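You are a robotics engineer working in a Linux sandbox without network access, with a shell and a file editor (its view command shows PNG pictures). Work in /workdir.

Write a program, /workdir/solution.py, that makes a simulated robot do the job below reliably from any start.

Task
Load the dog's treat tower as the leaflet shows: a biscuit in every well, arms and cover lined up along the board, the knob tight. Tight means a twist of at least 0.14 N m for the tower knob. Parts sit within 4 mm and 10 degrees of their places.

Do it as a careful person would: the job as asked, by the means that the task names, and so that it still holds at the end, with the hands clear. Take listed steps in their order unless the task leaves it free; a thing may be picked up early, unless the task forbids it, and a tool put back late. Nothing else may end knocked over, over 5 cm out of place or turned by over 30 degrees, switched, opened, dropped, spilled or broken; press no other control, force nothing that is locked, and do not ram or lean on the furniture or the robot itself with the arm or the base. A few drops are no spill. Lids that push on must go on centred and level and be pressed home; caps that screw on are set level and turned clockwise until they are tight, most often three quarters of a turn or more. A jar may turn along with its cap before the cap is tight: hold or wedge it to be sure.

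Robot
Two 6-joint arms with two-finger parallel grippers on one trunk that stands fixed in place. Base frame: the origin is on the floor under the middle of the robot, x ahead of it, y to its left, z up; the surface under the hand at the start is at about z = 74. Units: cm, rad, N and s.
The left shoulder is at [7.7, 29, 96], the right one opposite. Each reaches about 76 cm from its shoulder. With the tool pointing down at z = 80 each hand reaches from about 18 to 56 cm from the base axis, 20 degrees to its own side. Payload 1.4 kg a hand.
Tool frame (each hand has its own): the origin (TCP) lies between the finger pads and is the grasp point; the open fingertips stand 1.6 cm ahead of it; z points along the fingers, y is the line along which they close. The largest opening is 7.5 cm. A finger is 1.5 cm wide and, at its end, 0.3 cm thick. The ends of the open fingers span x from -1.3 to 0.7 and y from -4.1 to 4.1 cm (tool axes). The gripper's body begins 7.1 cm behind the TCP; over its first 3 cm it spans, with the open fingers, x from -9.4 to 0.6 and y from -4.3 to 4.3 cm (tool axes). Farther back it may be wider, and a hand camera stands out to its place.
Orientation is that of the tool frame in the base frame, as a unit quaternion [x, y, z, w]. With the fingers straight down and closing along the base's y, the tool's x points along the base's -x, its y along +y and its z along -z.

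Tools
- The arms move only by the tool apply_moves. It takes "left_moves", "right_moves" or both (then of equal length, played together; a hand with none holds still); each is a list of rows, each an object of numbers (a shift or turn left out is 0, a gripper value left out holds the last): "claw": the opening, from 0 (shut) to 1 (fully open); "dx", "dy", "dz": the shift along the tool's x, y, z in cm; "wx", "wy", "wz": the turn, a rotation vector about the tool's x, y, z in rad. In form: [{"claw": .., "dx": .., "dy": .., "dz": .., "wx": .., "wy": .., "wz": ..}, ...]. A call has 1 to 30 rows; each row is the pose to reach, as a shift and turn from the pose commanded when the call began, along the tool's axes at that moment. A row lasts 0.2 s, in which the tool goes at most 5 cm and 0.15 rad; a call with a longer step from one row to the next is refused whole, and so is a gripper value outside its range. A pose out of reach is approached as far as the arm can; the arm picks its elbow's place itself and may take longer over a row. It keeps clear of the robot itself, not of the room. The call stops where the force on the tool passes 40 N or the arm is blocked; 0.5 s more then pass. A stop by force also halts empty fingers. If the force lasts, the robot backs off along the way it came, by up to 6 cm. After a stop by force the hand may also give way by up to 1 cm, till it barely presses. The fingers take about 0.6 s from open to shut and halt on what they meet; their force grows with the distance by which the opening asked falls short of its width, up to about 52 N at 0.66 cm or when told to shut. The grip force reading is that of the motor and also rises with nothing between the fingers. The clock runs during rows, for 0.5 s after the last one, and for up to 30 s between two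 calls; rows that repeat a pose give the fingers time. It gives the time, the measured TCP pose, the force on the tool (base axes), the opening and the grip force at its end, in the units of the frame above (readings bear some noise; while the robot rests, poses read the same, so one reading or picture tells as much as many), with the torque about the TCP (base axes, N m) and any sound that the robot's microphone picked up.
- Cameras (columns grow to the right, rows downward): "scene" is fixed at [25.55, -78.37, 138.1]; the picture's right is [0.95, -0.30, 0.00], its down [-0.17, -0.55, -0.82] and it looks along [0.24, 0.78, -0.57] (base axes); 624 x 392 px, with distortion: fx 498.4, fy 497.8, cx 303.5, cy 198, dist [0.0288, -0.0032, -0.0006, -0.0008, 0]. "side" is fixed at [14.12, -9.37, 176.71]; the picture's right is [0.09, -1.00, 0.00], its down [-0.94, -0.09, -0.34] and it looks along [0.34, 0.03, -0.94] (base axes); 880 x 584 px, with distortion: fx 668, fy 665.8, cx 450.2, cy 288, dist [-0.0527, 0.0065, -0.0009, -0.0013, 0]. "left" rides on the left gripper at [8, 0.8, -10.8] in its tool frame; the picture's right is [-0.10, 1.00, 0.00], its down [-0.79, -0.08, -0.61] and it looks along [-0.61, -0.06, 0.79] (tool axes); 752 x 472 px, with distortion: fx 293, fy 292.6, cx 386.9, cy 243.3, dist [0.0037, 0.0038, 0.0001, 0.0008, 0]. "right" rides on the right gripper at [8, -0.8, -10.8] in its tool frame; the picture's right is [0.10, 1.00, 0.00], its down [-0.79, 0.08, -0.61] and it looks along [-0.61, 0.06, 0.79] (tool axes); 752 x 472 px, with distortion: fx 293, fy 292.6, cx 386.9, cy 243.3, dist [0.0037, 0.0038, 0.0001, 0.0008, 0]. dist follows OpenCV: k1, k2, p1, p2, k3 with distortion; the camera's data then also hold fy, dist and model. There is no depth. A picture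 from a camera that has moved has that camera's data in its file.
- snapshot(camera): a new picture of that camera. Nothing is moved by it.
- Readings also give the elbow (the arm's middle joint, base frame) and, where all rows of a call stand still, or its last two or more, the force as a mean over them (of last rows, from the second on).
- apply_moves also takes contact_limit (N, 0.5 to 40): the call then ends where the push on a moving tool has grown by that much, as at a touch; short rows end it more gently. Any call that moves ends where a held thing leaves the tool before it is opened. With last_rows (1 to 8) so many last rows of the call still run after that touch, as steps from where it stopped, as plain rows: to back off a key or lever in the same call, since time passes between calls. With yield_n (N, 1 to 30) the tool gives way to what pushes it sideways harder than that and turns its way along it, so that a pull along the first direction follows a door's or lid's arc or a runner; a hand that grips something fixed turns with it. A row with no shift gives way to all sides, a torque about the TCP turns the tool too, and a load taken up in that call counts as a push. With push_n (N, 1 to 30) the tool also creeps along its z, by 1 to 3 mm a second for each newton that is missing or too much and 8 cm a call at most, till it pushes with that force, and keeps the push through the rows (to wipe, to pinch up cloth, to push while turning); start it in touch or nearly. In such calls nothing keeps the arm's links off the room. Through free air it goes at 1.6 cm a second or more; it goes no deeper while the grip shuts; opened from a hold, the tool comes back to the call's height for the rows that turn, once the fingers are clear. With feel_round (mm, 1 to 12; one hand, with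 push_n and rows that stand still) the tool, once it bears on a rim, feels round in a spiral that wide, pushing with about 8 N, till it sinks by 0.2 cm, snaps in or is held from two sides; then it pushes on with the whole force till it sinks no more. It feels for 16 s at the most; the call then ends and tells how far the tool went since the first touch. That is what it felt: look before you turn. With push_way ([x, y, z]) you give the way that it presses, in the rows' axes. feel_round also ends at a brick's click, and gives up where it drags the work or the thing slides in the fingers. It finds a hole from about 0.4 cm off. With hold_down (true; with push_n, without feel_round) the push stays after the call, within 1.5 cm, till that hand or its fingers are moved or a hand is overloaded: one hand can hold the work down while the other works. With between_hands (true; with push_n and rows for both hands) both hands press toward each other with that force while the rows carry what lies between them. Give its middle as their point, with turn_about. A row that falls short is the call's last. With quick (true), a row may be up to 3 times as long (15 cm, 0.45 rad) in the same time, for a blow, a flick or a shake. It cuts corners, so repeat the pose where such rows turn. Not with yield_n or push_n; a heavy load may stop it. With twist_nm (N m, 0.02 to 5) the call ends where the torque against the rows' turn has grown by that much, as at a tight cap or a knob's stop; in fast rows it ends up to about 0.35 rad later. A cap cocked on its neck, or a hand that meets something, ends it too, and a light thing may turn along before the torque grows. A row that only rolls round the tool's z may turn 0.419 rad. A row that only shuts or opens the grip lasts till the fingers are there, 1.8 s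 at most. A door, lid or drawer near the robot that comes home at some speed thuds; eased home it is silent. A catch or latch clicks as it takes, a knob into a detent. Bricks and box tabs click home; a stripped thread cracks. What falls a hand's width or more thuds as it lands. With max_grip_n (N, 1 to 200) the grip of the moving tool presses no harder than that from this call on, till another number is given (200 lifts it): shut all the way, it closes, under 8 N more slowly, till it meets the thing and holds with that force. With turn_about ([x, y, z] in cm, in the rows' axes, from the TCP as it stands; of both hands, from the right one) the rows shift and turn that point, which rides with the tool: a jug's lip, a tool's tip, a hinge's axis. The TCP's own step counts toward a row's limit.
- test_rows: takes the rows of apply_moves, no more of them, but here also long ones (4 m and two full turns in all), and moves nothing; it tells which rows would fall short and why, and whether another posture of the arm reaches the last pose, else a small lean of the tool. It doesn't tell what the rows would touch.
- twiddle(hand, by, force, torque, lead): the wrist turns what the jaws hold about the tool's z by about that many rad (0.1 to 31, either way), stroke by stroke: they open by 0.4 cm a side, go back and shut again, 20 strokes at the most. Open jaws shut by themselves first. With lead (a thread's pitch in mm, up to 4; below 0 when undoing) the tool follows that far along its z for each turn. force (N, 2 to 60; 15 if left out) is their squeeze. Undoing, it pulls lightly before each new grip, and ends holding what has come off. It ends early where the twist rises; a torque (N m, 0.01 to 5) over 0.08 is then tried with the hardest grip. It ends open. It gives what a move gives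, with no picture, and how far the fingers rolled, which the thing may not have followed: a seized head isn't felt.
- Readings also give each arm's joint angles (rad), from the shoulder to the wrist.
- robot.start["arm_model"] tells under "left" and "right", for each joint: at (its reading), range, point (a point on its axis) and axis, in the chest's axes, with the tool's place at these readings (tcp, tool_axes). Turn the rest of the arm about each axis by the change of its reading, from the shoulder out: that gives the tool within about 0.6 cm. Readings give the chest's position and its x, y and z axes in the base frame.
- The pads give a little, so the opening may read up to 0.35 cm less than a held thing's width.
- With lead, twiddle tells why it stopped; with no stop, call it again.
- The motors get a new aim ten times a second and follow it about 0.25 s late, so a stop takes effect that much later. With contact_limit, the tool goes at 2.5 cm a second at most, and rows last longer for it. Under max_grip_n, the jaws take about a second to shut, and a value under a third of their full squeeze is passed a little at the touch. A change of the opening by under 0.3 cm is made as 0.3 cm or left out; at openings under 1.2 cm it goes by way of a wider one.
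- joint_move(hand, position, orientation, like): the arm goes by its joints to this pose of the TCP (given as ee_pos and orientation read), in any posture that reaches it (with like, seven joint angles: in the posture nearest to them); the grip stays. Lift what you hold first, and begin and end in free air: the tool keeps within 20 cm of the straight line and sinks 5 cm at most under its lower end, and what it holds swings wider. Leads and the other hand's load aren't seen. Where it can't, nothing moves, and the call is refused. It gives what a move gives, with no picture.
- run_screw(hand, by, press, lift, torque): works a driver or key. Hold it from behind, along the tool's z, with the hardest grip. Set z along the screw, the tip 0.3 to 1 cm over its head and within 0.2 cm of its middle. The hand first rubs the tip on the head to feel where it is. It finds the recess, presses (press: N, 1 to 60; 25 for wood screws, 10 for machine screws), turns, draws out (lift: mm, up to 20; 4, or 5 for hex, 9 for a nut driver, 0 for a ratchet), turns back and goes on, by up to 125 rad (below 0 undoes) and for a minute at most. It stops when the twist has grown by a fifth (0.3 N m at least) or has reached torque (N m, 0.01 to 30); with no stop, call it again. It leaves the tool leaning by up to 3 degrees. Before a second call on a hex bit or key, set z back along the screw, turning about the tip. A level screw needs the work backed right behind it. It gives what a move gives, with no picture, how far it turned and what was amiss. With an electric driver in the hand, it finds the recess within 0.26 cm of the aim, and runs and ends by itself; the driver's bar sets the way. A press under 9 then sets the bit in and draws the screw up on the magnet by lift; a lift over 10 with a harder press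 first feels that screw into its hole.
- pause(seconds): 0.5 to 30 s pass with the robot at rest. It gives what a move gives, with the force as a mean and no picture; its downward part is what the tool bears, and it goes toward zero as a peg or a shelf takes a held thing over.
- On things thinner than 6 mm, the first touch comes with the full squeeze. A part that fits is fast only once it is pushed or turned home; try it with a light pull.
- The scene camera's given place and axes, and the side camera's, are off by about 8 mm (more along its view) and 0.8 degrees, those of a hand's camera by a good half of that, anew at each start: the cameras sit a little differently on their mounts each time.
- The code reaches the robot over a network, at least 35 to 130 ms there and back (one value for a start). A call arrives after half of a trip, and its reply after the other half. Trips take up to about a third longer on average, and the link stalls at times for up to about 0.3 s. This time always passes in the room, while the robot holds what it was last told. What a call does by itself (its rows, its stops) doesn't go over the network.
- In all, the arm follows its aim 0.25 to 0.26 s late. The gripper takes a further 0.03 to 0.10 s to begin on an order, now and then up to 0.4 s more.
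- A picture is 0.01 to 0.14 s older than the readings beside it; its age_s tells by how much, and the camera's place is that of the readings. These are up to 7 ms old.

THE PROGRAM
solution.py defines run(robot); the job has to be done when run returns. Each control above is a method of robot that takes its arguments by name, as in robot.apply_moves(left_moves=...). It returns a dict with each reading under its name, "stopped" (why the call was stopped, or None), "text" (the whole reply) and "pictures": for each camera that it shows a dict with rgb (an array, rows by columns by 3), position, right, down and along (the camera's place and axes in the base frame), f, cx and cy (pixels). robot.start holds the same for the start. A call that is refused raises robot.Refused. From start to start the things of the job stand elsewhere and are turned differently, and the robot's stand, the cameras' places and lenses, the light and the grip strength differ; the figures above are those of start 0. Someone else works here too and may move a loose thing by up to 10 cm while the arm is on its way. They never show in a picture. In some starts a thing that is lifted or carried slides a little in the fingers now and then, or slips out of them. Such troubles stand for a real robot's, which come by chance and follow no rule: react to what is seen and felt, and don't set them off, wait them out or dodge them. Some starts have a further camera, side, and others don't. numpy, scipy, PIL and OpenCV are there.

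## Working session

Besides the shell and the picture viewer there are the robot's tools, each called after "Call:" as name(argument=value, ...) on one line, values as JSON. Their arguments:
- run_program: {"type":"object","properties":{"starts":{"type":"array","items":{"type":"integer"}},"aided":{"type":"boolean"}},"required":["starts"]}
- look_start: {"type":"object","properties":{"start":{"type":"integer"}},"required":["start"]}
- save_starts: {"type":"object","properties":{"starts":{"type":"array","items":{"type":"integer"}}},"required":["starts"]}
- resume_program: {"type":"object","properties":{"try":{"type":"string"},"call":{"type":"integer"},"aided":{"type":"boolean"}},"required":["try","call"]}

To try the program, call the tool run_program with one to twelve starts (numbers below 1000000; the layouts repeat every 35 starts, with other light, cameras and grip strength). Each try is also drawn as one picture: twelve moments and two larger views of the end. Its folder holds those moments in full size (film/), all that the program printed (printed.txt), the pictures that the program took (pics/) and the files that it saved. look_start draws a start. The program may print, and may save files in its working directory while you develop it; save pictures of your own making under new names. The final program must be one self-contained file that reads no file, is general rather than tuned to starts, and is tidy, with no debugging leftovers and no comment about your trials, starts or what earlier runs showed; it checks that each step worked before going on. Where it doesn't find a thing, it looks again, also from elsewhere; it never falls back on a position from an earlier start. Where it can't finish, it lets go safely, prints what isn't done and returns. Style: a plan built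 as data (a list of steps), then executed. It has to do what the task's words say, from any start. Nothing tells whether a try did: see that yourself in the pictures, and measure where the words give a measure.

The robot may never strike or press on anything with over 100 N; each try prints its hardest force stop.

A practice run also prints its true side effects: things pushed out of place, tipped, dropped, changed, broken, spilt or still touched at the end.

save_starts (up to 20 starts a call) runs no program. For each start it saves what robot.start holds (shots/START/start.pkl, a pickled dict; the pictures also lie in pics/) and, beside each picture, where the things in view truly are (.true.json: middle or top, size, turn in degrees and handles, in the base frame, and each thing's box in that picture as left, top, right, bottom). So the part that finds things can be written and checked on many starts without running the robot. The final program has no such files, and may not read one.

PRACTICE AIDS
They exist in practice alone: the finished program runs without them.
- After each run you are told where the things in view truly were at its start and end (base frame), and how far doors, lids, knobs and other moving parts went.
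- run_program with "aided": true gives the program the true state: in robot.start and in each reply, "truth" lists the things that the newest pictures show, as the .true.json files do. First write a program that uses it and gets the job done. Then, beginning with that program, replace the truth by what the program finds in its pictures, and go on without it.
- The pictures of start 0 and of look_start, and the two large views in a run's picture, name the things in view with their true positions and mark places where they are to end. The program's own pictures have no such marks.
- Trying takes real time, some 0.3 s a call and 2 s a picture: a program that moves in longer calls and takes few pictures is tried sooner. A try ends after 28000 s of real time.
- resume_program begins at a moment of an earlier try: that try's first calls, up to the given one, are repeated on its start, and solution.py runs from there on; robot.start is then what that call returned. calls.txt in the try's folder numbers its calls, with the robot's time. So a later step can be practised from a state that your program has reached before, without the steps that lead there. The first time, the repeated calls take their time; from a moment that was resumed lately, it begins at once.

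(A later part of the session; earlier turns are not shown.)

```bash
cd /workdir && cat src/f_scene.py src/g_plan.py
```

```text
# ---------------------------------------------------------------- the scene
# Places for the left hand (the right one mirrors them): x, y, z, heading and tilt in degrees, opening.
PARK = (32, 36, 100, 0, 10, FULL_GAP)
LOOKOUTS = [(38, 14, 101, -20, 5, 0.0), (46, 10, 99, -25, 18, FULL_GAP), (52, 17, 94, -30, 36, 3.0),
            (49, 34, 99, 0, 18, 0.0), PARK]
LYING = np.array([1, 1, 0, 0, 0, 0.08])
HAND_DOUBT = np.array([0.3, 0.3, 0.3, 0.007, 0.007, 0.007])
OFFSET_DOUBT = np.repeat([0.006, 0.05], 3)
HAND_MISSES = [(x, y, z) for x in (-1.2, 0, 1.2) for y in (-1.0, 0, 1.0) for z in (-0.7, 0)]
PLAIN = 0.27  # the share of its outline that has to fit for a thing to count as seen
SYMMETRY = {"board": 2, "arm": 2, "cover": 2, "biscuit": 24, "knob": 24}


def station(hand, place):
    x, y, z, yaw, tilt, _ = place
    return tool_pose((x, y * hand.sign, z), np.radians(yaw) * hand.sign, np.radians(tilt))


class Thing(Body):
    """A part of the job. Its parent is the tool that holds it or the part it sits on; on the table it has none."""

    def __init__(self, name, kind, colour):
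        super().__init__(name, pose(), SHAPES[kind], colour)
        self.kind, self.known, self.laid = kind, False, self.local

    @property
    def held(self):
        return self.parent is not None and self.parent.name == "tool"

    def lay(self, T, parent=None):
        self.parent, self.known = parent, True
        self.local = self.laid = T if parent is None else inverse(parent.pose) @ T

    def lose(self):
        """Notes that it is gone from its place, and has to be looked for."""
        self.local, self.parent, self.known = flat(*self.place[:2], TABLE, yaw_of(self.pose)), None, False

    def face(self, yaw):
        """Renames its axes, so that x points as nearly to a heading as its symmetry allows."""
        off = yaw - yaw_of(self.pose)
        self.local = self.local @ flat(0, 0, 0, off - wrap(off, 2 * np.pi / SYMMETRY[self.kind]))

    def leeway(self):
        """How far a picture may correct its pose. The board is held firmest, as the hands go by it."""
        if self.parent is None:
            shift = 0.12 if self.kind == "board" else 0.25
            return np.array([shift, shift, 0, 0, 0, 0.03 * self.shape.long])
        if self.kind == "biscuit":
            return np.array([0.18, 0.2, 0.4, 0, 0, 0] if self.held else [0.3, 0.3, 0.2, 0, 0, 0])
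        if self.held:
            return np.array([0.5, 0.2, 0.4, 0.02, 0.09, 0.02])
        return np.array([0, 0, 0.1 * (self.kind == "knob"), 0, 0, 0.08])

    def guesses(self):
        """Where else it may be, after a slide in the fingers or a turn on the post."""
        if not self.shape.long:
            return [self.local @ pose(UP * z) for z in (-0.5, -1.0) if self.held]
        if self.held:
            return [self.local @ pose((x, 0, z), turn([0, pitch, 0])) for x in (-1, 0, 1) for z in (0, -0.6)
                    for pitch in (-0.3, -0.15, 0, 0.15, 0.3)]
        return [self.local @ flat(0, 0, 0, yaw) for yaw in TURNS[:18]]


class Shot(View):
    """A hand's picture that keeps its own copy of the hand, so that the hand may move on."""

    def __init__(self, hand, picture):
        self.hand, self.picture, self.links, self.gap = hand, picture, hand.links, hand.gap
        self.tool = Body("tool", hand.tool.pose)
        super().__init__(picture, Body("camera", hand.camera.local, parent=self.tool), gripper(self.tool, hand.gap))

    def reset(self):
        self.tool.local, self.camera.local = self.hand.modelled(self.links), self.hand.camera.local


def fit_mount(hand, shots):
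    """Finds from the fingers' outlines where the camera sits on the hand."""
    camera = Body("camera", pose())
    tool = Body("tool", inverse(hand.mount), parent=camera)
    views = [View(shot.picture, camera, gripper(tool, shot.gap)) for shot in shots]
    fit({view: view.blockers[:2] for view in views}, {tool: np.repeat([0.5, 0.006], 3)}, reach=18)
    hand.camera.local = inverse(tool.local)


def fit_offsets(hands, board, seen):
    """Finds the joints' offsets from tool poses seen relative to the board; returns the board's pose."""
    def misses(x):
        for hand, offset in zip(hands, x[3:].reshape(2, 6)):
            hand.adjust(offset)
        rows = [twist(shot.hand.modelled(shot.links), flat(x[0], x[1], TABLE, x[2]) @ T) for shot, T in seen.items()]
        return np.r_[(np.array(rows) / np.repeat([0.2, 0.006], 3)).ravel(), x[3:] / np.tile(OFFSET_DOUBT, 2)]

    start = np.r_[board.place[:2], yaw_of(board.pose), hands[0].offset, hands[1].offset]
    most = np.r_[np.full(3, np.inf), 4 * np.tile(OFFSET_DOUBT, 2)]
    x = least_squares(misses, start, bounds=(-most, most), loss="soft_l1", x_scale=np.r_[1, 1, np.full(13, 0.02)]).x
    misses(x)
    return flat(x[0], x[1], TABLE, x[2])


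class Scene:
    """The hands and the things of the job, as the hand cameras have seen them."""

    def __init__(self, robot):
        self.robot = robot
        self.hands = [Hand(robot, "left"), Hand(robot, "right")]
        self.board = Thing("board", "board", "wood")
        self.post = Body("post", pose(), SHAPES["post"], "steel", self.board)
        self.parts = {name: Thing(name, kind, colour) for name, kind, colour in (
            ("blue arm", "arm", "blue"), ("yellow arm", "arm", "yellow"), ("green arm", "arm", "green"),
            ("cover", "cover", "white"), ("knob", "knob", "red"))}
        self.biscuits = [Thing("biscuit", "biscuit", "biscuit") for _ in range(6)]
        self.things = [self.board, *self.parts.values(), *self.biscuits]

    def bodies(self, *without):
        """What is known to be on the table or in a hand, but for some things and all that sits on them."""
        known = [thing for thing in self.things if thing.known and not set(without) & set(thing.chain())]
        return known + [self.post] * (self.board in known)

    def stack(self):
        """The arms and the cover that are on the post."""
        return [part for part in self.parts.values() if part.parent is self.board and part.shape.long]

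    def tower(self):
        return [self.board, self.post, *self.stack()]

    def top(self):
        """The height of the stack's top above the table."""
        return BOARD_H + sum(part.shape.height for part in self.stack())

    def in_well(self, arm, end):
        return next((b for b in self.biscuits if b.parent is arm and b.local[0, 3] * end > 0), None)

    def board_in(self, shot):
        """The tool's pose relative to the board, if the shot shows the board well."""
        board = Thing("board", "board", "wood")
        shown = {shot: [board, Body("post", pose(), SHAPES["post"], "steel", board)]}
        shot.reset()
        spots = [T for T, _ in sightings(shot, board, [], 2)]
        for T in [self.board.pose] * self.board.known + [T @ flat(0, 0, 0, yaw) for yaw in TURNS[:18:3] for T in spots]:
            shot.reset()
            board.lay(T)
            for _ in range(4):
                fit(shown, {board: LYING * 2, shot.tool: HAND_DOUBT * 6}, reach=18)
            if board.support > 0.5 and board.seen > 40:
                if not self.board.known:
                    self.board.lay(board.pose)
                board.face(yaw_of(self.board.pose))
                return inverse(board.pose) @ shot.tool.pose
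        return None

    def calibrate(self, shots):
        """Finds the cameras' mounts, the joints' offsets and all things; says whether the shots agree."""
        for thing in self.things:
            thing.known = False
        for hand in self.hands:
            fit_mount(hand, [shot for shot in shots if shot.hand is hand])
        for _ in range(2):
            seen = {shot: T for shot in shots if (T := self.board_in(shot)) is not None}
            if len({shot.hand for shot in seen}) < 2:
                return False
            self.board.lay(fit_offsets(self.hands, self.board, seen))
        for shot in shots:
            shot.reset()
        for doubt in (HAND_DOUBT, HAND_DOUBT * 3):
            self.refine(shots, self.things, doubt, reach=14)
            self.locate([thing for thing in self.things if not thing.known], shots)
        edges = self.refine(shots, self.things, HAND_DOUBT * 3, reach=14)
        if any(e.misses(2.0)[2].sum() < 0.45 * e.weight.sum() for e in edges if e.body is self.board and e.weight.sum() > 30):
            return False
        back = inverse(self.board.pose)
        change = fit_offsets(self.hands, self.board, {shot: back @ shot.tool.pose for shot in shots}) @ back
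        for thing in self.things:
            thing.local = change @ thing.local
        return True

    def seats(self, thing):
        """The poses on the tower, each with its parent, into which a thing may have fallen from where it was lost."""
        if thing.kind == "biscuit":
            seats = [(arm.pose @ flat(end * WELL_AT, 0, ARM_H - WELL_DEPTH), arm) for arm in self.stack()[-1:]
                     for end in (1, -1) if not self.in_well(arm, end)]
        elif thing.kind == "knob":
            seats = [(self.board.pose @ flat(0, 0, STUD_TOP - 0.3), self.board)]
        else:
            seats = [(flat(*self.board.place[:2], TABLE + self.top(), yaw_of(thing.pose) + aside), self.board)
                     for aside in (0, -0.2, 0.2)]
        return [(T, parent) for T, parent in seats if self.board.known and length(twist(T, thing.pose)[:2]) < 3]

    def spots(self, thing, views, count):
        """The likeliest poses of a loose thing: on the table or, if it was lost above them, on the board or the stack."""
        others = self.bodies()
        found = [s for view in views for s in sightings(view, thing, others, count)]
        if clearance(thing.place, [self.board]) < 0:
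            for floor in [self.board, *self.stack()[-1:]]:
                height = floor.place[2] + floor.shape.height
                beside = [body for body in others if body.place[2] + body.shape.height > height + 0.1]
                found += [(T, score) for view in views for T, score in sightings(view, thing, beside, count, height)
                          if clearance(T[:3, 3] - 0.3 * UP, [floor]) < 0]
        spots = []
        for T, _ in sorted(found, key=lambda s: -s[1]):
            if all(length(twist(T, other) * (1, 1, 1, 8, 8, 8)) > 1.2 for other in spots):
                spots.append(T)
        return spots[:count + 8]

    def bears_out(self, thing, T, parent, views):
        """Whether the views show a thing at or near a pose; if so, it is known to be there."""
        was = thing.local
        thing.lay(T, parent)
        thing.face(yaw_of(was))
        shown = [body for body in self.bodies() if thing in body.chain()]
        fit({view: shown for view in views}, {thing: thing.leeway() if parent else LYING}, self.bodies(), reach=14)
        if thing.support < 0.45 or thing.seen < 4 or not parent and clearance(thing.place + UP, self.bodies(thing)) < 0.8:
            thing.local, thing.parent, thing.known = was, None, False
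        return thing.known

    def locate(self, things, views, within=np.inf):
        """Searches the views for things that are missing, within a distance of where each was."""
        for thing in things:
            thing.known = False
        for thing in things:
            any(self.bears_out(thing, T, parent, views) for T, parent in self.seats(thing))
        for colour in dict.fromkeys(thing.colour for thing in things if not thing.known):
            wanted = [thing for thing in things if thing.colour == colour and not thing.known]
            for T in self.spots(wanted[0], views, len(wanted) + 2):
                if wanted and length(twist(T, wanted[0].pose)[:2]) < within and self.bears_out(wanted[0], T, None, views):
                    wanted.pop(0)

    def refine(self, views, aimed_at=(), doubt=HAND_DOUBT, reach=17):
        """Fits the hands and the known things. Only what the views are aimed at, and bear out, keeps its new pose."""
        before = {thing: thing.local for thing in self.things if thing.known}
        doubts = {view.camera.parent: doubt for view in views} | {thing: thing.leeway() for thing in before}
        edges = fit({view: self.bodies() for view in views}, doubts, reach=reach)
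        if merit(self.tower()) > self.board.support:
            self.board.support, self.board.seen = merit(self.tower()), sum(body.seen for body in self.tower())
        for thing, local in before.items():
            if thing.support < PLAIN or thing.seen < 4 or not set(aimed_at) & set(thing.chain()):
                thing.local = local
        return edges

    def reconsider(self, view, wanted, node, doubt, guesses, bodies):
        """Where some bodies fit badly, tries other poses for a hand or a thing, and keeps one that is clearly better."""
        if merit(bodies) < 0.42:
            best, most = node.local, merit(bodies) + 0.13
            for node.local in guesses:
                fit({view: bodies}, {node: doubt}, self.bodies())
                if merit(bodies) > most and sum(body.seen for body in bodies) > 8:
                    best, most = node.local, merit(bodies)
            node.local = best
            self.refine([view], wanted)

    def look(self, hand, *wanted):
        """Corrects a hand and the wanted things from a picture, and searches it for what has been moved."""
        view, start, held = View(hand.picture(), hand.camera, gripper(hand.tool, hand.gap)), hand.tool.local, hand.held
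        if held in self.biscuits:
            held.local = held.laid
        self.refine([view], wanted)
        if held in wanted:
            self.reconsider(view, wanted, held, held.leeway(), held.guesses(), [held])
        if wanted:
            guesses = [shifted(start, miss) for miss in HAND_MISSES]
            self.reconsider(view, wanted, hand.tool, HAND_DOUBT, guesses, self.bodies(hand.tool))
        odd = [thing for thing in self.things[1:] if thing.parent is None and (
            thing in wanted and not (thing.known and thing.support > 0.5)
            or thing.known and thing.seen > 12 and thing.support < 0.2)]
        if odd:
            hand.tool.local = start if set(odd) & set(wanted) else hand.tool.local
            for thing in odd:
                local, support = thing.local, thing.support * thing.known
                self.locate([thing], [view], within=13.0)
                if support > max(PLAIN, thing.support * thing.known - 0.05):
                    thing.lay(local)
            self.refine([view], wanted)
        for part in self.stack():
            if part in wanted and self.board.known and part.seen > 8:
                self.reconsider(view, wanted, part, part.leeway(), part.guesses(), [part])
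        hand.fix = twist(hand.modelled(), hand.tool.pose)
        for thing in wanted:
            felt = thing is held and thing.kind == "biscuit" and hand.squeeze > 0.6
            if not thing.known or thing.support < PLAIN and not felt:
                thing.known = thing.parent is not None and not thing.held
                raise Trouble(f"the {thing.name} isn't where it was")
# ---------------------------------------------------------------- planning
TILTS = np.radians([15, 20, 25, 30, 35, 40, 45, 48, 51, 54])
TOWER_TILTS = np.radians(np.arange(25, 66, 5))
TIP = np.array([0.7, 0.0, 1.6])
HIGH = 92.5
STAND_EDGE = (14.5, 84.0)
TRAIL = 12.0
SKEW, CAGE = np.radians(30), 2 * END_R + 0.3
# For each kind of thing: the fingertips' height above its foot, and the tilt (degrees) that suits it.
HOLDS = {"arm": (0.3, 25), "cover": (0.3, 25), "biscuit": (0.35, 42), "knob": (0.7, 45)}
WIDTHS = {"arm": WAIST, "cover": WAIST, "biscuit": 3.0, "knob": 3.9}


def clearance(points, bodies):
    """How far points stay from the bodies, which are taken to reach down to the table."""
    least, points = 5.0, np.atleast_2d(points)
    for body in bodies:
        local = carry(inverse(body.pose), points)
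        for solid in body.shape.solids:
            near = local[np.linalg.norm((local - solid.middle)[:, :2], axis=1) < solid.radius + 2.5]
            if len(near):
                least = min(least, (near @ solid.uppers[:, :3].T + solid.uppers[:, 3]).max(1).min())
    return least


def pinch(point, tilt, yaw=0.0):
    """The tool's pose with the lowest corner of its fingertips at a point."""
    T = tool_pose(point, yaw, tilt)
    return shifted(T, -T[:3, :3] @ TIP)


def shortfall(margin, least, ample):
    return np.inf if margin < least else 4 * max(0.0, 1 - margin / ample) ** 2


def strain(hand, T, lift=0.0):
    """The cost of reaching a pose, and the one above it."""
    room = hand.room(T)
    return shortfall(min(room, hand.room(shifted(T, UP * lift))) if lift and room > 0 else room, 0.0, 0.3)


def body_gap(hand, T, gap):
    """How far the gripper stays outside the zones that the robot keeps free around its stand and its shoulder."""
    points = carry(hand.chain.forward(hand.angles(T)), gripper_points(gap, hand.sign)[1])
    stand = np.linalg.norm((points[:, ::2] - STAND_EDGE).clip(0), axis=1).min() - 2.4
    return min(stand, np.linalg.norm((points - hand.base)[:, :2], axis=1).min() - 8.5)


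def crowding(hand, T, gap, bodies, touched=()):
    """The cost of the gripper's nearness to things; its fingers may come close to those that are touched."""
    fingers, rest = (carry(T, points) for points in gripper_points(gap, hand.sign))
    near = clearance(fingers, [body for body in bodies if body not in touched])
    far = min(clearance(rest, bodies), rest[:, 2].min() - TABLE)
    return shortfall(near, 0.15, 0.8) + shortfall(far, 0.4, 2.0) + shortfall(body_gap(hand, T, gap), 0.0, 1.5)


def leaning(tilt, liked):
    return ((np.degrees(tilt) - liked) / 20) ** 2


def easiest(options, further):
    """The cheapest of (cost, option) pairs; the further cost is worked out only where it may matter."""
    least, best = np.inf, None
    for cost, option in sorted(options, key=lambda pair: pair[0]):
        if cost < least and (total := cost + further(option)) < least:
            least, best = total, option
    return least, best


def grips(thing):
    """Ways to hold a thing, each a cost and the tool's pose in the thing's frame."""
    height, liked = HOLDS[thing.kind]
    return [(leaning(tilt, liked), pinch((-0.3, 0, height), tilt)) for tilt in TILTS]


def openings(thing):
    return [round(WIDTHS[thing.kind] + more, 1) for more in (2.0, 1.2)]


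def best_pick(scene, hand, thing, grip, at):
    """The cost of taking a thing that lies at a pose, and the turn and the opening to take it with."""
    turns = np.arange(SYMMETRY[thing.kind]) * 2 * np.pi / SYMMETRY[thing.kind]
    costs = [(strain(hand, at @ flat(0, 0, 0, a) @ grip, 4.0), a) for a in turns]
    options = [(cost + 0.5 * i, (a, gap)) for cost, a in costs for i, gap in enumerate(openings(thing))]
    return easiest(options, lambda o: crowding(hand, at @ flat(0, 0, 0, o[0]) @ grip, o[1], scene.bodies(thing)))


class Goal:
    """Where a thing may be let go: poses in a body's frame (or the base's), each with its cost."""

    def __init__(self, body, lift, options):
        self.body, self.lift, self.options = body, lift, options

    def pose(self, local, lift=0.0):
        return shifted(self.body.pose @ local if self.body else local, UP * lift)

    def best(self, scene, hand, thing, grip):
        """The cost of bringing a thing here with a grip, and the pose to give it."""
        options = [(cost + strain(hand, self.pose(T) @ grip, self.lift), T) for cost, T in self.options]
        gap, touched = openings(thing)[1], [self.body] + [p for p in scene.things if p.parent is not None]
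        return easiest(options, lambda T: crowding(hand, self.pose(T) @ grip, gap, scene.bodies(thing), touched))


def best_carry(scene, thing, goal, at=None):
    """The cost of the best way to take a thing (and bring it to a goal), and its hand, grip, turn and opening."""
    picks = []
    for hand in scene.hands:
        for cost, grip in grips(thing):
            more, how = best_pick(scene, hand, thing, grip, thing.pose if at is None else at)
            if how:
                picks.append((cost + more, (hand, grip, *how)))
    return easiest(picks, lambda way: goal.best(scene, way[0], thing, way[1])[0] if goal else 0.0)


def room_at(scene, thing, T):
    """How far a thing that lay at a pose would be from the others."""
    rim = np.vstack([solid.points[::4] for solid in thing.shape.solids]) * (1, 1, 0)
    return clearance(carry(T, rim), scene.bodies(thing))


def free_spots(scene, thing, goal=None):
    """Bare places on the table, each with the cost of taking the thing from there on to a goal."""
    spots = [flat(x, y, TABLE, yaw) for x in range(30, 56, 5) for y in range(-30, 31, 5)
             for yaw in (TURNS[:18:3] if thing.shape.long else [0])]
    spots = [T for T in spots if T[0, 3] > 34 * thing.shape.long and room_at(scene, thing, T) > 2.0]
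    costs = [best_carry(scene, thing, goal, T)[0] if goal else 0.0 for T in spots]
    turns = TURNS[::18] if thing.shape.long else TURNS[::2]
    return Goal(None, 3.0, [(cost, T @ flat(0, 0, 0, yaw)) for cost, T in zip(costs, spots) if cost < np.inf
                            for yaw in turns])


def trailed(T, way, distance):
    """Where a part comes to lie when its end at -x is drawn so far toward a heading."""
    yaw = way + np.pi + 2 * np.arctan(np.tan(wrap(yaw_of(T) - way - np.pi) / 2) * np.exp(-distance / TRAIL))
    return flat(*(carry(T, (-WELL_AT, 0, 0)) + heading(way) * distance + heading(yaw) * WELL_AT), yaw)


def best_drag(scene, part):
    """The cost of the best way to draw a part to where it can be taken, and its hand, first pose, shift and outcome."""
    options = []
    for hand in scene.hands:
        for T in (part.pose, part.pose @ flat(0, 0, 0, np.pi)):
            end = carry(T, (-WELL_AT, 0, part.shape.height - 0.9))
            poses = [(leaning(tilt, 40), pinch(end, tilt, hand.outward(end))) for tilt in TILTS]
            cost, first = easiest(poses, lambda P: strain(hand, P, 3.0) + crowding(hand, P, 0.0, scene.bodies(part)))
            options += [(cost + 0.2 * distance, (hand, first, T, hand.outward(end) + np.pi + aside, distance))
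                        for aside in np.linspace(-0.8, 0.8, 5) for distance in (5, 8, 11, 14)]

    def further(option):
        hand, first, T, way, distance = option
        if min(room_at(scene, part, trailed(T, way, d)) for d in np.linspace(2, distance, 5)) < 0.8:
            return np.inf
        last = shifted(first, heading(way) * distance)
        return (strain(hand, last, 3.0) + crowding(hand, last, 0.0, scene.bodies(part))
                + best_carry(scene, part, None, trailed(T, way, distance))[0])

    return easiest(options, further)


def askew(part):
    return wrap(yaw_of(part.local), np.pi)


class Sweep:
    """The fingers' way along with a part's near end, around the post: behind that end to push it, or else around it."""

    def __init__(self, scene, hand, height, start, end, tilt, pushing):
        self.scene, self.hand, self.height, self.start, self.end, self.tilt = scene, hand, height, start, end, tilt
        self.way = np.sign(end - start) * pushing
        self.gap = 0.0 if pushing else FULL_GAP

    def pose(self, yaw, back=0.0):
        T = self.scene.board.pose @ flat(0, 0, self.height, yaw)
        centre = carry(T, (-WELL_AT, 0, 0))
        skew = wrap(self.hand.outward(centre) - yaw_of(T))
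        around, toward = yaw_of(T) + (np.array([0, skew]) if skew * self.way < 0 else np.clip([skew, skew], -SKEW, SKEW))
        tips = carry(flat(*centre, around), (-back, self.way * (END_R + 0.45), 0))
        return pinch(tips - 0.35 * heading(toward), self.tilt, toward)

    def entry(self):
        """Where the fingers come down, clear of the part."""
        return self.pose(self.start - 0.2 * self.way, 0.0 if self.way else END_R)

    def path(self, step=0.02):
        """In small steps, as a part that is swivelled fast drags the one below along."""
        return [self.pose(yaw) for yaw in np.linspace(self.start, self.end, int(abs(self.end - self.start) / step) + 2)]


def best_sweep(scene, height, yaw, pushed=None):
    """The best way, if there is any, to bring what lies at a turn in line."""
    sweeps = [Sweep(scene, hand, height, start, end, tilt, pushed is not None)
              for hand in scene.hands for end in (0, np.pi) for tilt in TOWER_TILTS
              for start in (end + wrap(yaw - end), end + wrap(yaw + np.pi - end)) if abs(start - end) < 2.2]
    options = [(leaning(s.tilt, 42) + 0.5 * abs(s.start - s.end)
                + max(strain(s.hand, T, 3.0) for T in (s.entry(), s.pose(s.start), s.pose(s.end))), s) for s in sweeps]
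    touched = [thing for thing in scene.things if thing.parent is not None] + [scene.board]

    def further(s):
        landing = crowding(s.hand, s.entry(), s.gap, scene.bodies(), [scene.board, pushed] if pushed else touched)
        return max(landing, *(crowding(s.hand, T, s.gap, scene.bodies(), touched) for T in s.path(0.09)[::-4]))

    return easiest(options, further)[1]


def best_gather(scene, layers):
    """The best way to bring several parts in line at once, if their ends fit between the fingers."""
    turns = np.array([askew(part) for part in layers])
    if np.ptp(turns) > 0.35 or np.abs(turns).max() > 0.45:
        return None
    return best_sweep(scene, layers[0].local[2, 3] + layers[0].shape.height / 2, (turns.min() + turns.max()) / 2)


class Stroke:
    """The fingers' way around the knob on the post, clockwise through an arc that faces the hand's shoulder."""

    def __init__(self, scene, hand, tilt, arc):
        self.knob, self.hand, self.tilt, self.arc = scene.parts["knob"], hand, tilt, arc

    def pose(self, turned):
        yaw = self.hand.outward(self.knob.place) + self.arc / 2 - turned
        return flat(*self.knob.place, yaw) @ pinch((-0.3, 0, HOLDS["knob"][0]), self.tilt)

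    def path(self, start, end):
        return [self.pose(turned) for turned in np.linspace(start, end, int(abs(end - start) / 0.07) + 3)[1:]]


def best_stroke(scene):
    """The cost of the best way to turn the knob, and that way."""
    strokes = [Stroke(scene, hand, tilt, arc) for hand in scene.hands for tilt in TOWER_TILTS
               for arc in np.radians([90, 75, 60, 45, 30])]
    options = [(leaning(s.tilt, 42) + 5 / s.arc + max(strain(s.hand, s.pose(t), 3.0) for t in (0, s.arc)), s) for s in strokes]
    gap, touched = openings(scene.parts["knob"])[0], [scene.board, scene.post, *scene.parts.values()]
    return easiest(options, lambda s: max(crowding(s.hand, T, gap, scene.bodies(), touched) for T in s.path(0, s.arc)[::-4]))
```

```bash
cd /workdir && cat src/h_skills.py src/z_main.py
```

```text
# ---------------------------------------------------------------- getting about
UNDER_PALM = 8.3
MOST_TURNS = 10
TIGHT = 0.5  # N m as read, well above what the joints' friction adds to the reading
NUDGES = (0.05, 0.2, -0.1, 0.05, 0.33, -0.23)  # where to try for a hole, as a picture may misjudge its distance


def within_reach(hand, T):
    """The pose, moved toward the shoulder or away from it as far as the arm needs."""
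    inward = -heading(hand.outward(T[:3, 3]))
    nearby = (shifted(T, inward * d) for d in sorted(np.arange(-8, 9, 0.5), key=abs))
    return next((near for near in nearby if hand.room(near) > 0.02), T)


def above(hand, T, height):
    return within_reach(hand, shifted(T, UP * max(0.0, height)))


def rise(hand, height):
    hand.move(above(hand, hand.tool.pose, height), free=False)


def fly(hand, target, gap=None):
    """Up to the height for carrying, across, and down to a pose."""
    hand.forget()
    if hand.adrift:
        rise(hand, HIGH - hand.tool.place[2])
        hand.synchronise()
    start = hand.tool.pose
    corners = [start, above(hand, start, HIGH - start[2, 3]), above(hand, target, HIGH - target[2, 3]), target]
    legs = [eased(a, b) for a, b in zip(corners, corners[1:]) if length(twist(a, b)) > 0.05]
    hand.follow([T for leg in legs for T in leg] or [target], gap)


def park(hand):
    if length(hand.tool.place - station(hand, PARK)[:3, 3]) > 3:
        fly(hand, station(hand, PARK))


def travel(scene, hand, target, gap=None):
    """Flies a hand to a pose, once the other has made room."""
    for other in scene.hands:
        if other is not hand:
            park(other)
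    fly(hand, target, gap)


def check(scene, hand, fixed, *others):
    """Looks with a hand, and makes sure that a thing still is where the plan took it to be."""
    was = fixed.pose
    scene.look(hand, fixed, *others)
    if length(twist(fixed.pose, was) * (1, 1, 1, 0, 0, 10 * fixed.shape.long)) > 1.3:
        raise Trouble(f"the {fixed.name} has been moved")


def confirm(scene, hand, *things):
    """Makes sure that things are on the tower, by a look from where the hand is or else from other places."""
    for place in LOOKOUTS[1:3]:
        try:
            return scene.look(hand, scene.board, *things)
        except Trouble:
            travel(scene, hand, station(hand, place), place[5])
    scene.look(hand, scene.board, *things)


def tour(scene, hand):
    """Takes a picture from each of a hand's lookouts."""
    shots = []
    for place in LOOKOUTS:
        travel(scene, hand, station(hand, place), place[5])
        shots.append(Shot(hand, hand.picture()))
    return shots


def survey(scene):
    """Looks the table over with both hands."""
    if not scene.calibrate([shot for hand in scene.hands for shot in tour(scene, hand)]):
        for hand in scene.hands:
            hand.adjust(np.zeros(6))
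        raise Trouble("the pictures of the board don't agree")


def find_missing(scene):
    """Looks the table over again with each free hand, till all things are found."""
    shots = []
    for hand in scene.hands:
        missing = [thing for thing in scene.things if not thing.known]
        if missing and not hand.held:
            shots += tour(scene, hand)
            scene.refine(shots)
            scene.locate(missing, shots)


# ---------------------------------------------------------------- handling
def take(scene, thing, hand, grip, yaw, gap):
    """Picks a thing up from where it lies."""
    yaw += yaw_of(thing.pose)
    thing.face(yaw)
    travel(scene, hand, above(hand, thing.pose @ grip, 6.0), gap)
    check(scene, hand, thing)
    hand.move(shifted(thing.pose @ grip, 0.2 * UP), free=False, pace=2.0)
    check(scene, hand, thing)
    hand.settle(thing.pose @ grip, across=0.15, height=0.15)
    if length(twist(hand.tool.pose, thing.pose @ grip)[:3]) > 0.5:
        thing.known = False
        raise Trouble(f"the fingers don't get around the {thing.name}")
    if thing.kind == "biscuit":
        hand.grip_lightly(WIDTHS[thing.kind])
    else:
        hand.grip(WIDTHS[thing.kind] - 1.0)
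    if not (-0.22 < hand.gap - WIDTHS[thing.kind] < 0.3 and hand.squeeze > 0.6):
        thing.known = False
        hand.grip(gap)
        raise Trouble(f"the fingers missed the {thing.name}")
    centre = carry(inverse(hand.tool.pose), thing.place) * (1, 0, 1)
    thing.lay(flat(*carry(hand.tool.pose, centre), yaw_of(hand.tool.pose) + np.pi), hand.tool)
    hand.held = thing
    rise(hand, 4.0)


def drag(scene, part):
    """Draws a part nearer, with shut fingertips on one of its ends."""
    _, way = best_drag(scene, part)
    if way is None:
        raise Trouble(f"no hand reaches the {part.name}")
    hand, first, T, toward, distance = way
    local = inverse(part.pose) @ first
    travel(scene, hand, above(hand, first, 6.0), 0.0)
    check(scene, hand, part)
    first = part.pose @ local
    hand.move(shifted(first, 1.4 * UP), pace=2.0)
    hand.settle(shifted(first, 1.4 * UP), across=0.4, angle=0.04)
    hand.move(first, free=False)
    hand.move(shifted(first, heading(toward) * distance), free=False, pace=1.5)
    part.lay(trailed(T, toward, distance))
    rise(hand, 8.0)
    scene.look(hand, part)


def fetch(scene, thing, goal):
    """Gets a thing into a hand that can bring it to a goal, if need be by way of another place on the table."""
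    for _ in range(6):
        if not thing.known:
            raise Trouble(f"the {thing.name} is nowhere to be seen")
        hand = next((hand for hand in scene.hands if hand.held is thing), None)
        if hand and goal.best(scene, hand, thing, inverse(thing.local))[0] < np.inf:
            return hand
        if hand:
            set_down(scene, hand, free_spots(scene, thing, goal))
        elif thing.shape.long and best_carry(scene, thing, None)[1] is None:
            drag(scene, thing)
        elif way := best_carry(scene, thing, goal)[1] or best_carry(scene, thing, free_spots(scene, thing, goal))[1]:
            take(scene, thing, *way)
        else:
            break
    raise Trouble(f"no hand can bring the {thing.name} to its place")


def hand_for(hand, T):
    """The tool's pose that puts the held thing at a pose."""
    return T @ inverse(hand.held.local)


def hover(scene, hand, goal, aside=0.0):
    """Carries the held thing to above a goal, or beside that; returns the pose that it is to have, in the goal's frame."""
    _, local = goal.best(scene, hand, hand.held, inverse(hand.held.local))
    if local is None:
        raise Trouble(f"the {hand.side} hand doesn't reach a place for the {hand.held.name}")
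    over = hand_for(hand, goal.pose(local))
    poses = [above(hand, over @ pose((0, y, 0)), goal.lift + 2.5) for y in (aside, -aside)]
    travel(scene, hand, min(poses, key=lambda T: strain(hand, T) + crowding(hand, T, hand.gap, []) + T[0, 3]))
    return local


def steer(scene, hand, goal, local, lift, across):
    """Corrects and looks in turn, till the held thing is seen so high above its pose at a goal."""
    angle = 0.012 if hand.held.shape.long else 0.025
    for _ in range(5):
        if length(twist(hand.held.pose, goal.pose(local, lift))[:3]) > 0.6:
            hand.move(hand_for(hand, goal.pose(local, lift)), pace=2.0)
        hand.settle(goal.pose(local, lift), across=0.8 * across, angle=angle, body=hand.held)
        check(scene, hand, scene.board, goal.body, hand.held)
        miss = twist(hand.held.pose, goal.pose(local, lift))
        if length(miss[:2]) < 1.5 * across and length(miss[3:5]) < 1.7 * angle and abs(miss[2]) < 0.35:
            return
    if length(miss[:2]) > 0.35:
        raise Trouble(f"the {hand.held.name} doesn't come to rest over its place")


def bring(scene, hand, goal, across):
    """Brings the held thing exactly above its goal; returns the pose that it is to have there.

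    A long part hides what lies under it, so the first look is taken from the side.
    """
    local = hover(scene, hand, goal, 9.0 * hand.held.shape.long)
    check(scene, hand, scene.board, goal.body, hand.held)
    if hand.held.shape.long:
        hand.move(within_reach(hand, hand_for(hand, goal.pose(local, goal.lift + 1.5))), pace=2.0)
        check(scene, hand, scene.board, hand.held)
    steer(scene, hand, goal, local, goal.lift, across)
    return local


def pecks(scene, hand, goal, rim, depth):
    """Dips the held thing onto a rim that its hole has to take in, and rubs it there; yields after each try."""
    for ahead in NUDGES:
        steer(scene, hand, goal, rim @ pose((ahead, 0, 0)), 0.45, 0.09)
        hand.dip(hand.held.place[2] - goal.pose(rim)[2, 3] + depth, sway=0.7)
        yield
        hand.dip(-1.5)


def sits(scene, hand, goal, local, depth):
    """Looks whether the held thing is centred, level, and at least so deep below a pose."""
    check(scene, hand, scene.board, hand.held)
    miss = twist(goal.pose(local), hand.held.pose)
    return length(miss[:2]) < (0.4 if hand.held.shape.long else 0.28) and length(miss[3:5]) < 0.04 and miss[2] < -depth


def let_go(hand, T, parent):
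    thing, hand.held = hand.held, None
    thing.lay(T, parent)
    hand.grip(openings(thing)[1])


def set_down(scene, hand, spots):
    """Lays the held thing on the table."""
    T = hover(scene, hand, spots)
    scene.look(hand)
    hand.move(hand_for(hand, shifted(T, 0.3 * UP)), free=False, pace=2.0)
    hand.settle(T, across=0.5, height=0.15, angle=0.04, body=hand.held)
    let_go(hand, flat(*hand.held.place[:2], TABLE, yaw_of(hand.held.pose)), None)
    rise(hand, 4.0)


def free_hands(scene, keep=True):
    """Opens fingers that are shut on the tower, and lays down what a hand holds, unless it is seen and to be kept."""
    for hand in scene.hands:
        thing = hand.held
        if thing is None:
            if hand.squeeze > 0.6 and hand.gap > 1:
                hand.grip(min(hand.gap + 2, FULL_GAP))
        elif not thing.known and hand.squeeze < 0.4:
            hand.lose()
        elif not (thing.known and keep):
            thing.local = thing.local if thing.known else thing.laid
            set_down(scene, hand, free_spots(scene, thing))
            thing.known = False


# ---------------------------------------------------------------- the steps
def slide_down(scene, hand, goal, local):
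    """Gets the held part over the post's shoulder, and lowers it along the post to a pose."""
    part, rim = hand.held, shifted(local, UP * (POST_H - local[2, 3]))
    if not any(sits(scene, hand, goal, rim, 0.3) for _ in pecks(scene, hand, goal, rim, 0.9)):
        raise Trouble(f"the {part.name} doesn't go onto the post")
    for _ in range(5):
        left = part.place[2] - goal.pose(local)[2, 3]
        if left > 0.4:
            hand.move(hand_for(hand, goal.pose(local, max(left - 3.0, -0.5))), free=False, pace=1.2)
    if not sits(scene, hand, goal, local, -0.9):
        raise Trouble(f"the {part.name} sticks on the post")


def thread(scene, name):
    """Slides an arm or the cover down the post."""
    part = scene.parts[name]
    seat = scene.top()
    release = max(seat, STUD_TOP - UNDER_PALM)
    goal = Goal(scene.board, STUD_TOP + 1.0 - release,
                [(0.5 * abs(wrap(yaw, np.pi)), flat(0, 0, release, yaw)) for yaw in TURNS])
    hand = scene.hands[0]
    if part.parent is not scene.board:
        hand = fetch(scene, part, goal)
        local = bring(scene, hand, goal, 0.14)
        slide_down(scene, hand, goal, local)
        let_go(hand, goal.pose(local, seat - release), scene.board)
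        rise(hand, goal.lift)
    confirm(scene, hand, part)


def come_down(scene, sweep, layers):
    """Brings the fingers down beside the parts on the post, after a look at them from above."""
    hand, turns = sweep.hand, [askew(part) for part in layers]
    over = above(hand, sweep.entry(), scene.top() + 3.0 - sweep.height)
    if length(twist(hand.tool.pose, over)) > 1.5:
        travel(scene, hand, over, sweep.gap)
        check(scene, hand, scene.board, *layers)
        if max(abs(wrap(askew(part) - was, np.pi)) for part, was in zip(layers, turns)) > 0.12:
            raise Trouble("the parts on the post have turned")
    hand.move(sweep.entry(), sweep.gap, pace=2.0)
    hand.settle(sweep.entry(), across=0.4, height=0.3, angle=0.04)
    return hand


def push_round(scene, part):
    """Swivels a part on the post with shut fingers till it is roughly in line."""
    sweep = best_sweep(scene, max(part.local[2, 3], BOARD_H + 0.9), askew(part), part)
    if sweep is None:
        raise Trouble(f"no hand can swivel the {part.name}")
    hand = come_down(scene, sweep, [part])
    hand.follow(sweep.path(), free=False)
    part.local = part.local @ flat(0, 0, 0, sweep.end - sweep.start)
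    hand.move(shifted(sweep.pose(sweep.end - 0.15 * sweep.way), 5.0 * UP), free=False)
    confirm(scene, hand, *scene.stack())


def gather(scene, sweep, layers):
    """Shuts the fingers around the ends of several parts at once, and brings them in line."""
    hand = come_down(scene, sweep, layers)
    hand.move(sweep.pose(sweep.start), free=False, pace=1.5)
    hand.grip(CAGE)
    hand.follow(sweep.path(), free=False)
    for part in layers:
        part.local = part.local @ flat(0, 0, 0, -askew(part))
    scene.look(hand, scene.board)
    hand.settle(sweep.pose(sweep.end), across=0.08, height=0.3, angle=0.04)
    hand.grip(2 * END_R - 0.15)
    hand.grip(FULL_GAP)
    hand.move(above(hand, sweep.pose(sweep.end, END_R), sum(part.shape.height for part in layers) + 1.8), free=False)
    confirm(scene, hand, *scene.stack())


def line_up(scene, within):
    """Swivels the parts on the post till they all lie along the board, within so many degrees."""
    stack = scene.stack()
    for allowed in np.radians(within + np.array([0, 0, 0, 0, 0.5, 1, 1.5, 2])):
        turns = np.array([askew(part) for part in stack])
        if np.abs(turns).max() < allowed:
            return
        lowest = int(np.argmax(np.abs(turns) >= allowed))
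        layers = stack[max(0, lowest - (abs(turns[lowest]) > 0.09)):]
        if sweep := best_gather(scene, layers):
            gather(scene, sweep, layers)
        else:
            push_round(scene, stack[np.abs(turns).argmax()])
    raise Trouble("the parts on the post don't stay in line")


def well(arm, end):
    return Goal(arm, 1.5, [(0.0, flat(end * WELL_AT, 0, ARM_H, yaw)) for yaw in TURNS])


def next_biscuit(scene, goal, other):
    """The biscuit in the hand, or else the one that suits a well best as against the other well."""
    loose = [b for b in scene.biscuits if b.held] or [b for b in scene.biscuits if b.known and b.parent is None]
    if not loose:
        raise Trouble("no biscuit is to be seen")
    return min(loose, key=lambda b: min(best_carry(scene, b, goal)[0], 50) - min(best_carry(scene, b, other)[0], 12))


def fill(scene, name, end):
    """Lays a biscuit into the middle of one of an arm's wells."""
    arm, hand = scene.parts[name], scene.hands[0]
    biscuit = scene.in_well(arm, end)
    if biscuit is None:
        goal = well(arm, end)
        biscuit = next_biscuit(scene, goal, well(arm, -end))
        hand = fetch(scene, biscuit, goal)
        local = bring(scene, hand, goal, 0.25)
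        steer(scene, hand, goal, local, 0.0, 0.1)
        let_go(hand, goal.pose(local, -WELL_DEPTH), arm)
        rise(hand, 5.0)
    try:
        confirm(scene, hand, biscuit)
    except Trouble:
        if scene.board.known:
            biscuit.lose()
        raise


def set_knob(scene):
    """Sets the knob level on the stud, where it sinks in by some millimetres, and stays so with the fingers open."""
    knob = scene.parts["knob"]
    if knob.parent is scene.board:
        return
    goal = Goal(scene.board, 0.5, [(0.0, flat(0, 0, STUD_TOP, yaw)) for yaw in TURNS])
    hand = fetch(scene, knob, goal)
    local = hover(scene, hand, goal)
    check(scene, hand, scene.board, knob)
    steer(scene, hand, goal, local, 1.0, 0.25)
    for _ in pecks(scene, hand, goal, local, 0.5):
        if sits(scene, hand, goal, local, 0.0):
            seated = knob.pose
            hand.grip(openings(knob)[1])
            knob.lay(seated, hand.tool)
            if sits(scene, hand, goal, local, 0.0):
                let_go(hand, goal.pose(local, -0.2), scene.board)
                rise(hand, 4.0)
                return
            hand.grip(WIDTHS["knob"] - 1.0)
    raise Trouble("the knob doesn't sink onto the stud")


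def turn_knob(scene, stroke):
    """Grips the knob and makes one stroke, in small steps if it is near the cover; says whether it is tight."""
    hand, knob = stroke.hand, stroke.knob
    check(scene, hand, scene.board, knob)
    hand.settle(stroke.pose(0), across=0.15, height=0.2)
    hand.grip(WIDTHS["knob"] - 1.0)
    if abs(hand.gap - WIDTHS["knob"]) > 0.3:
        raise Trouble("the fingers missed the knob")
    left = knob.local[2, 3] - scene.top()
    ends = np.linspace(0, stroke.arc, int(stroke.arc / (0.055 if left < 0.3 else 0.3)) + 2)
    for start, end in zip(ends, ends[1:]):
        hand.follow(stroke.path(start, end), free=False)
        if tight := hand.torque[2] > TIGHT:
            break
    hand.grip(openings(knob)[0])
    if tight and left > 0.45:
        raise Trouble("the knob jams above the cover")
    return tight


def tighten(scene):
    """Screws the knob down stroke by stroke, and makes sure that the parts haven't turned along."""
    _, stroke = best_stroke(scene)
    if stroke is None:
        raise Trouble("no hand can turn the knob")
    hand = stroke.hand
    travel(scene, hand, above(hand, stroke.pose(0), 4.0), openings(stroke.knob)[0])
    check(scene, hand, scene.board, stroke.knob)
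    hand.move(stroke.pose(0), pace=2.0)
    for _ in range(int(MOST_TURNS * 2 * np.pi / stroke.arc)):
        if turn_knob(scene, stroke):
            break
        hand.follow(stroke.path(stroke.arc, 0))
    else:
        raise Trouble("the knob doesn't get tight")
    travel(scene, hand, station(hand, LOOKOUTS[1]))
    confirm(scene, hand, *scene.parts.values())
    if any(abs(askew(part)) > np.radians(5.0 if part.kind == "cover" else 2.5) for part in scene.stack()):
        line_up(scene, 1.5)
        raise Trouble("the parts had turned with the knob")


def withdraw(scene):
    """Lets go safely, and takes both hands clear."""
    free_hands(scene, keep=False)
    for hand in scene.hands:
        park(hand)
# ---------------------------------------------------------------- the plan
PLAN = [
    ("look the table over", survey),
    ("blue arm onto the post", thread, "blue arm"),
    ("blue arm in line", line_up, 3.0),
    ("first biscuit into the blue arm", fill, "blue arm", 1),
    ("second biscuit into the blue arm", fill, "blue arm", -1),
    ("yellow arm onto the post", thread, "yellow arm"),
    ("yellow arm in line", line_up, 3.0),
    ("first biscuit into the yellow arm", fill, "yellow arm", 1),
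    ("second biscuit into the yellow arm", fill, "yellow arm", -1),
    ("green arm onto the post", thread, "green arm"),
    ("green arm in line", line_up, 3.0),
    ("first biscuit into the green arm", fill, "green arm", 1),
    ("second biscuit into the green arm", fill, "green arm", -1),
    ("cover onto the post", thread, "cover"),
    ("arms and cover in line", line_up, 1.5),
    ("knob onto the stud", set_knob),
    ("knob tight", tighten),
]
ATTEMPTS = 6


def attempt(scene, title, step, *details):
    """Carries out a step; after trouble it sorts itself out and begins the step again."""
    for _ in range(ATTEMPTS):
        try:
            if step not in (survey, withdraw):
                free_hands(scene)
                find_missing(scene)
            step(scene, *details)
            return True
        except (Trouble, scene.robot.Refused) as trouble:
            print(f"{title}: {trouble}")
    return False


def run(robot):
    scene = Scene(robot)
    steps = list(PLAN)
    while steps and attempt(scene, *steps[0]):
        steps.pop(0)
    if not attempt(scene, "hands clear", withdraw):
        steps.append(("hands clear",))
    print("Not done: " + ", ".join(step[0] for step in steps) if steps else "The treat tower is loaded.")
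```

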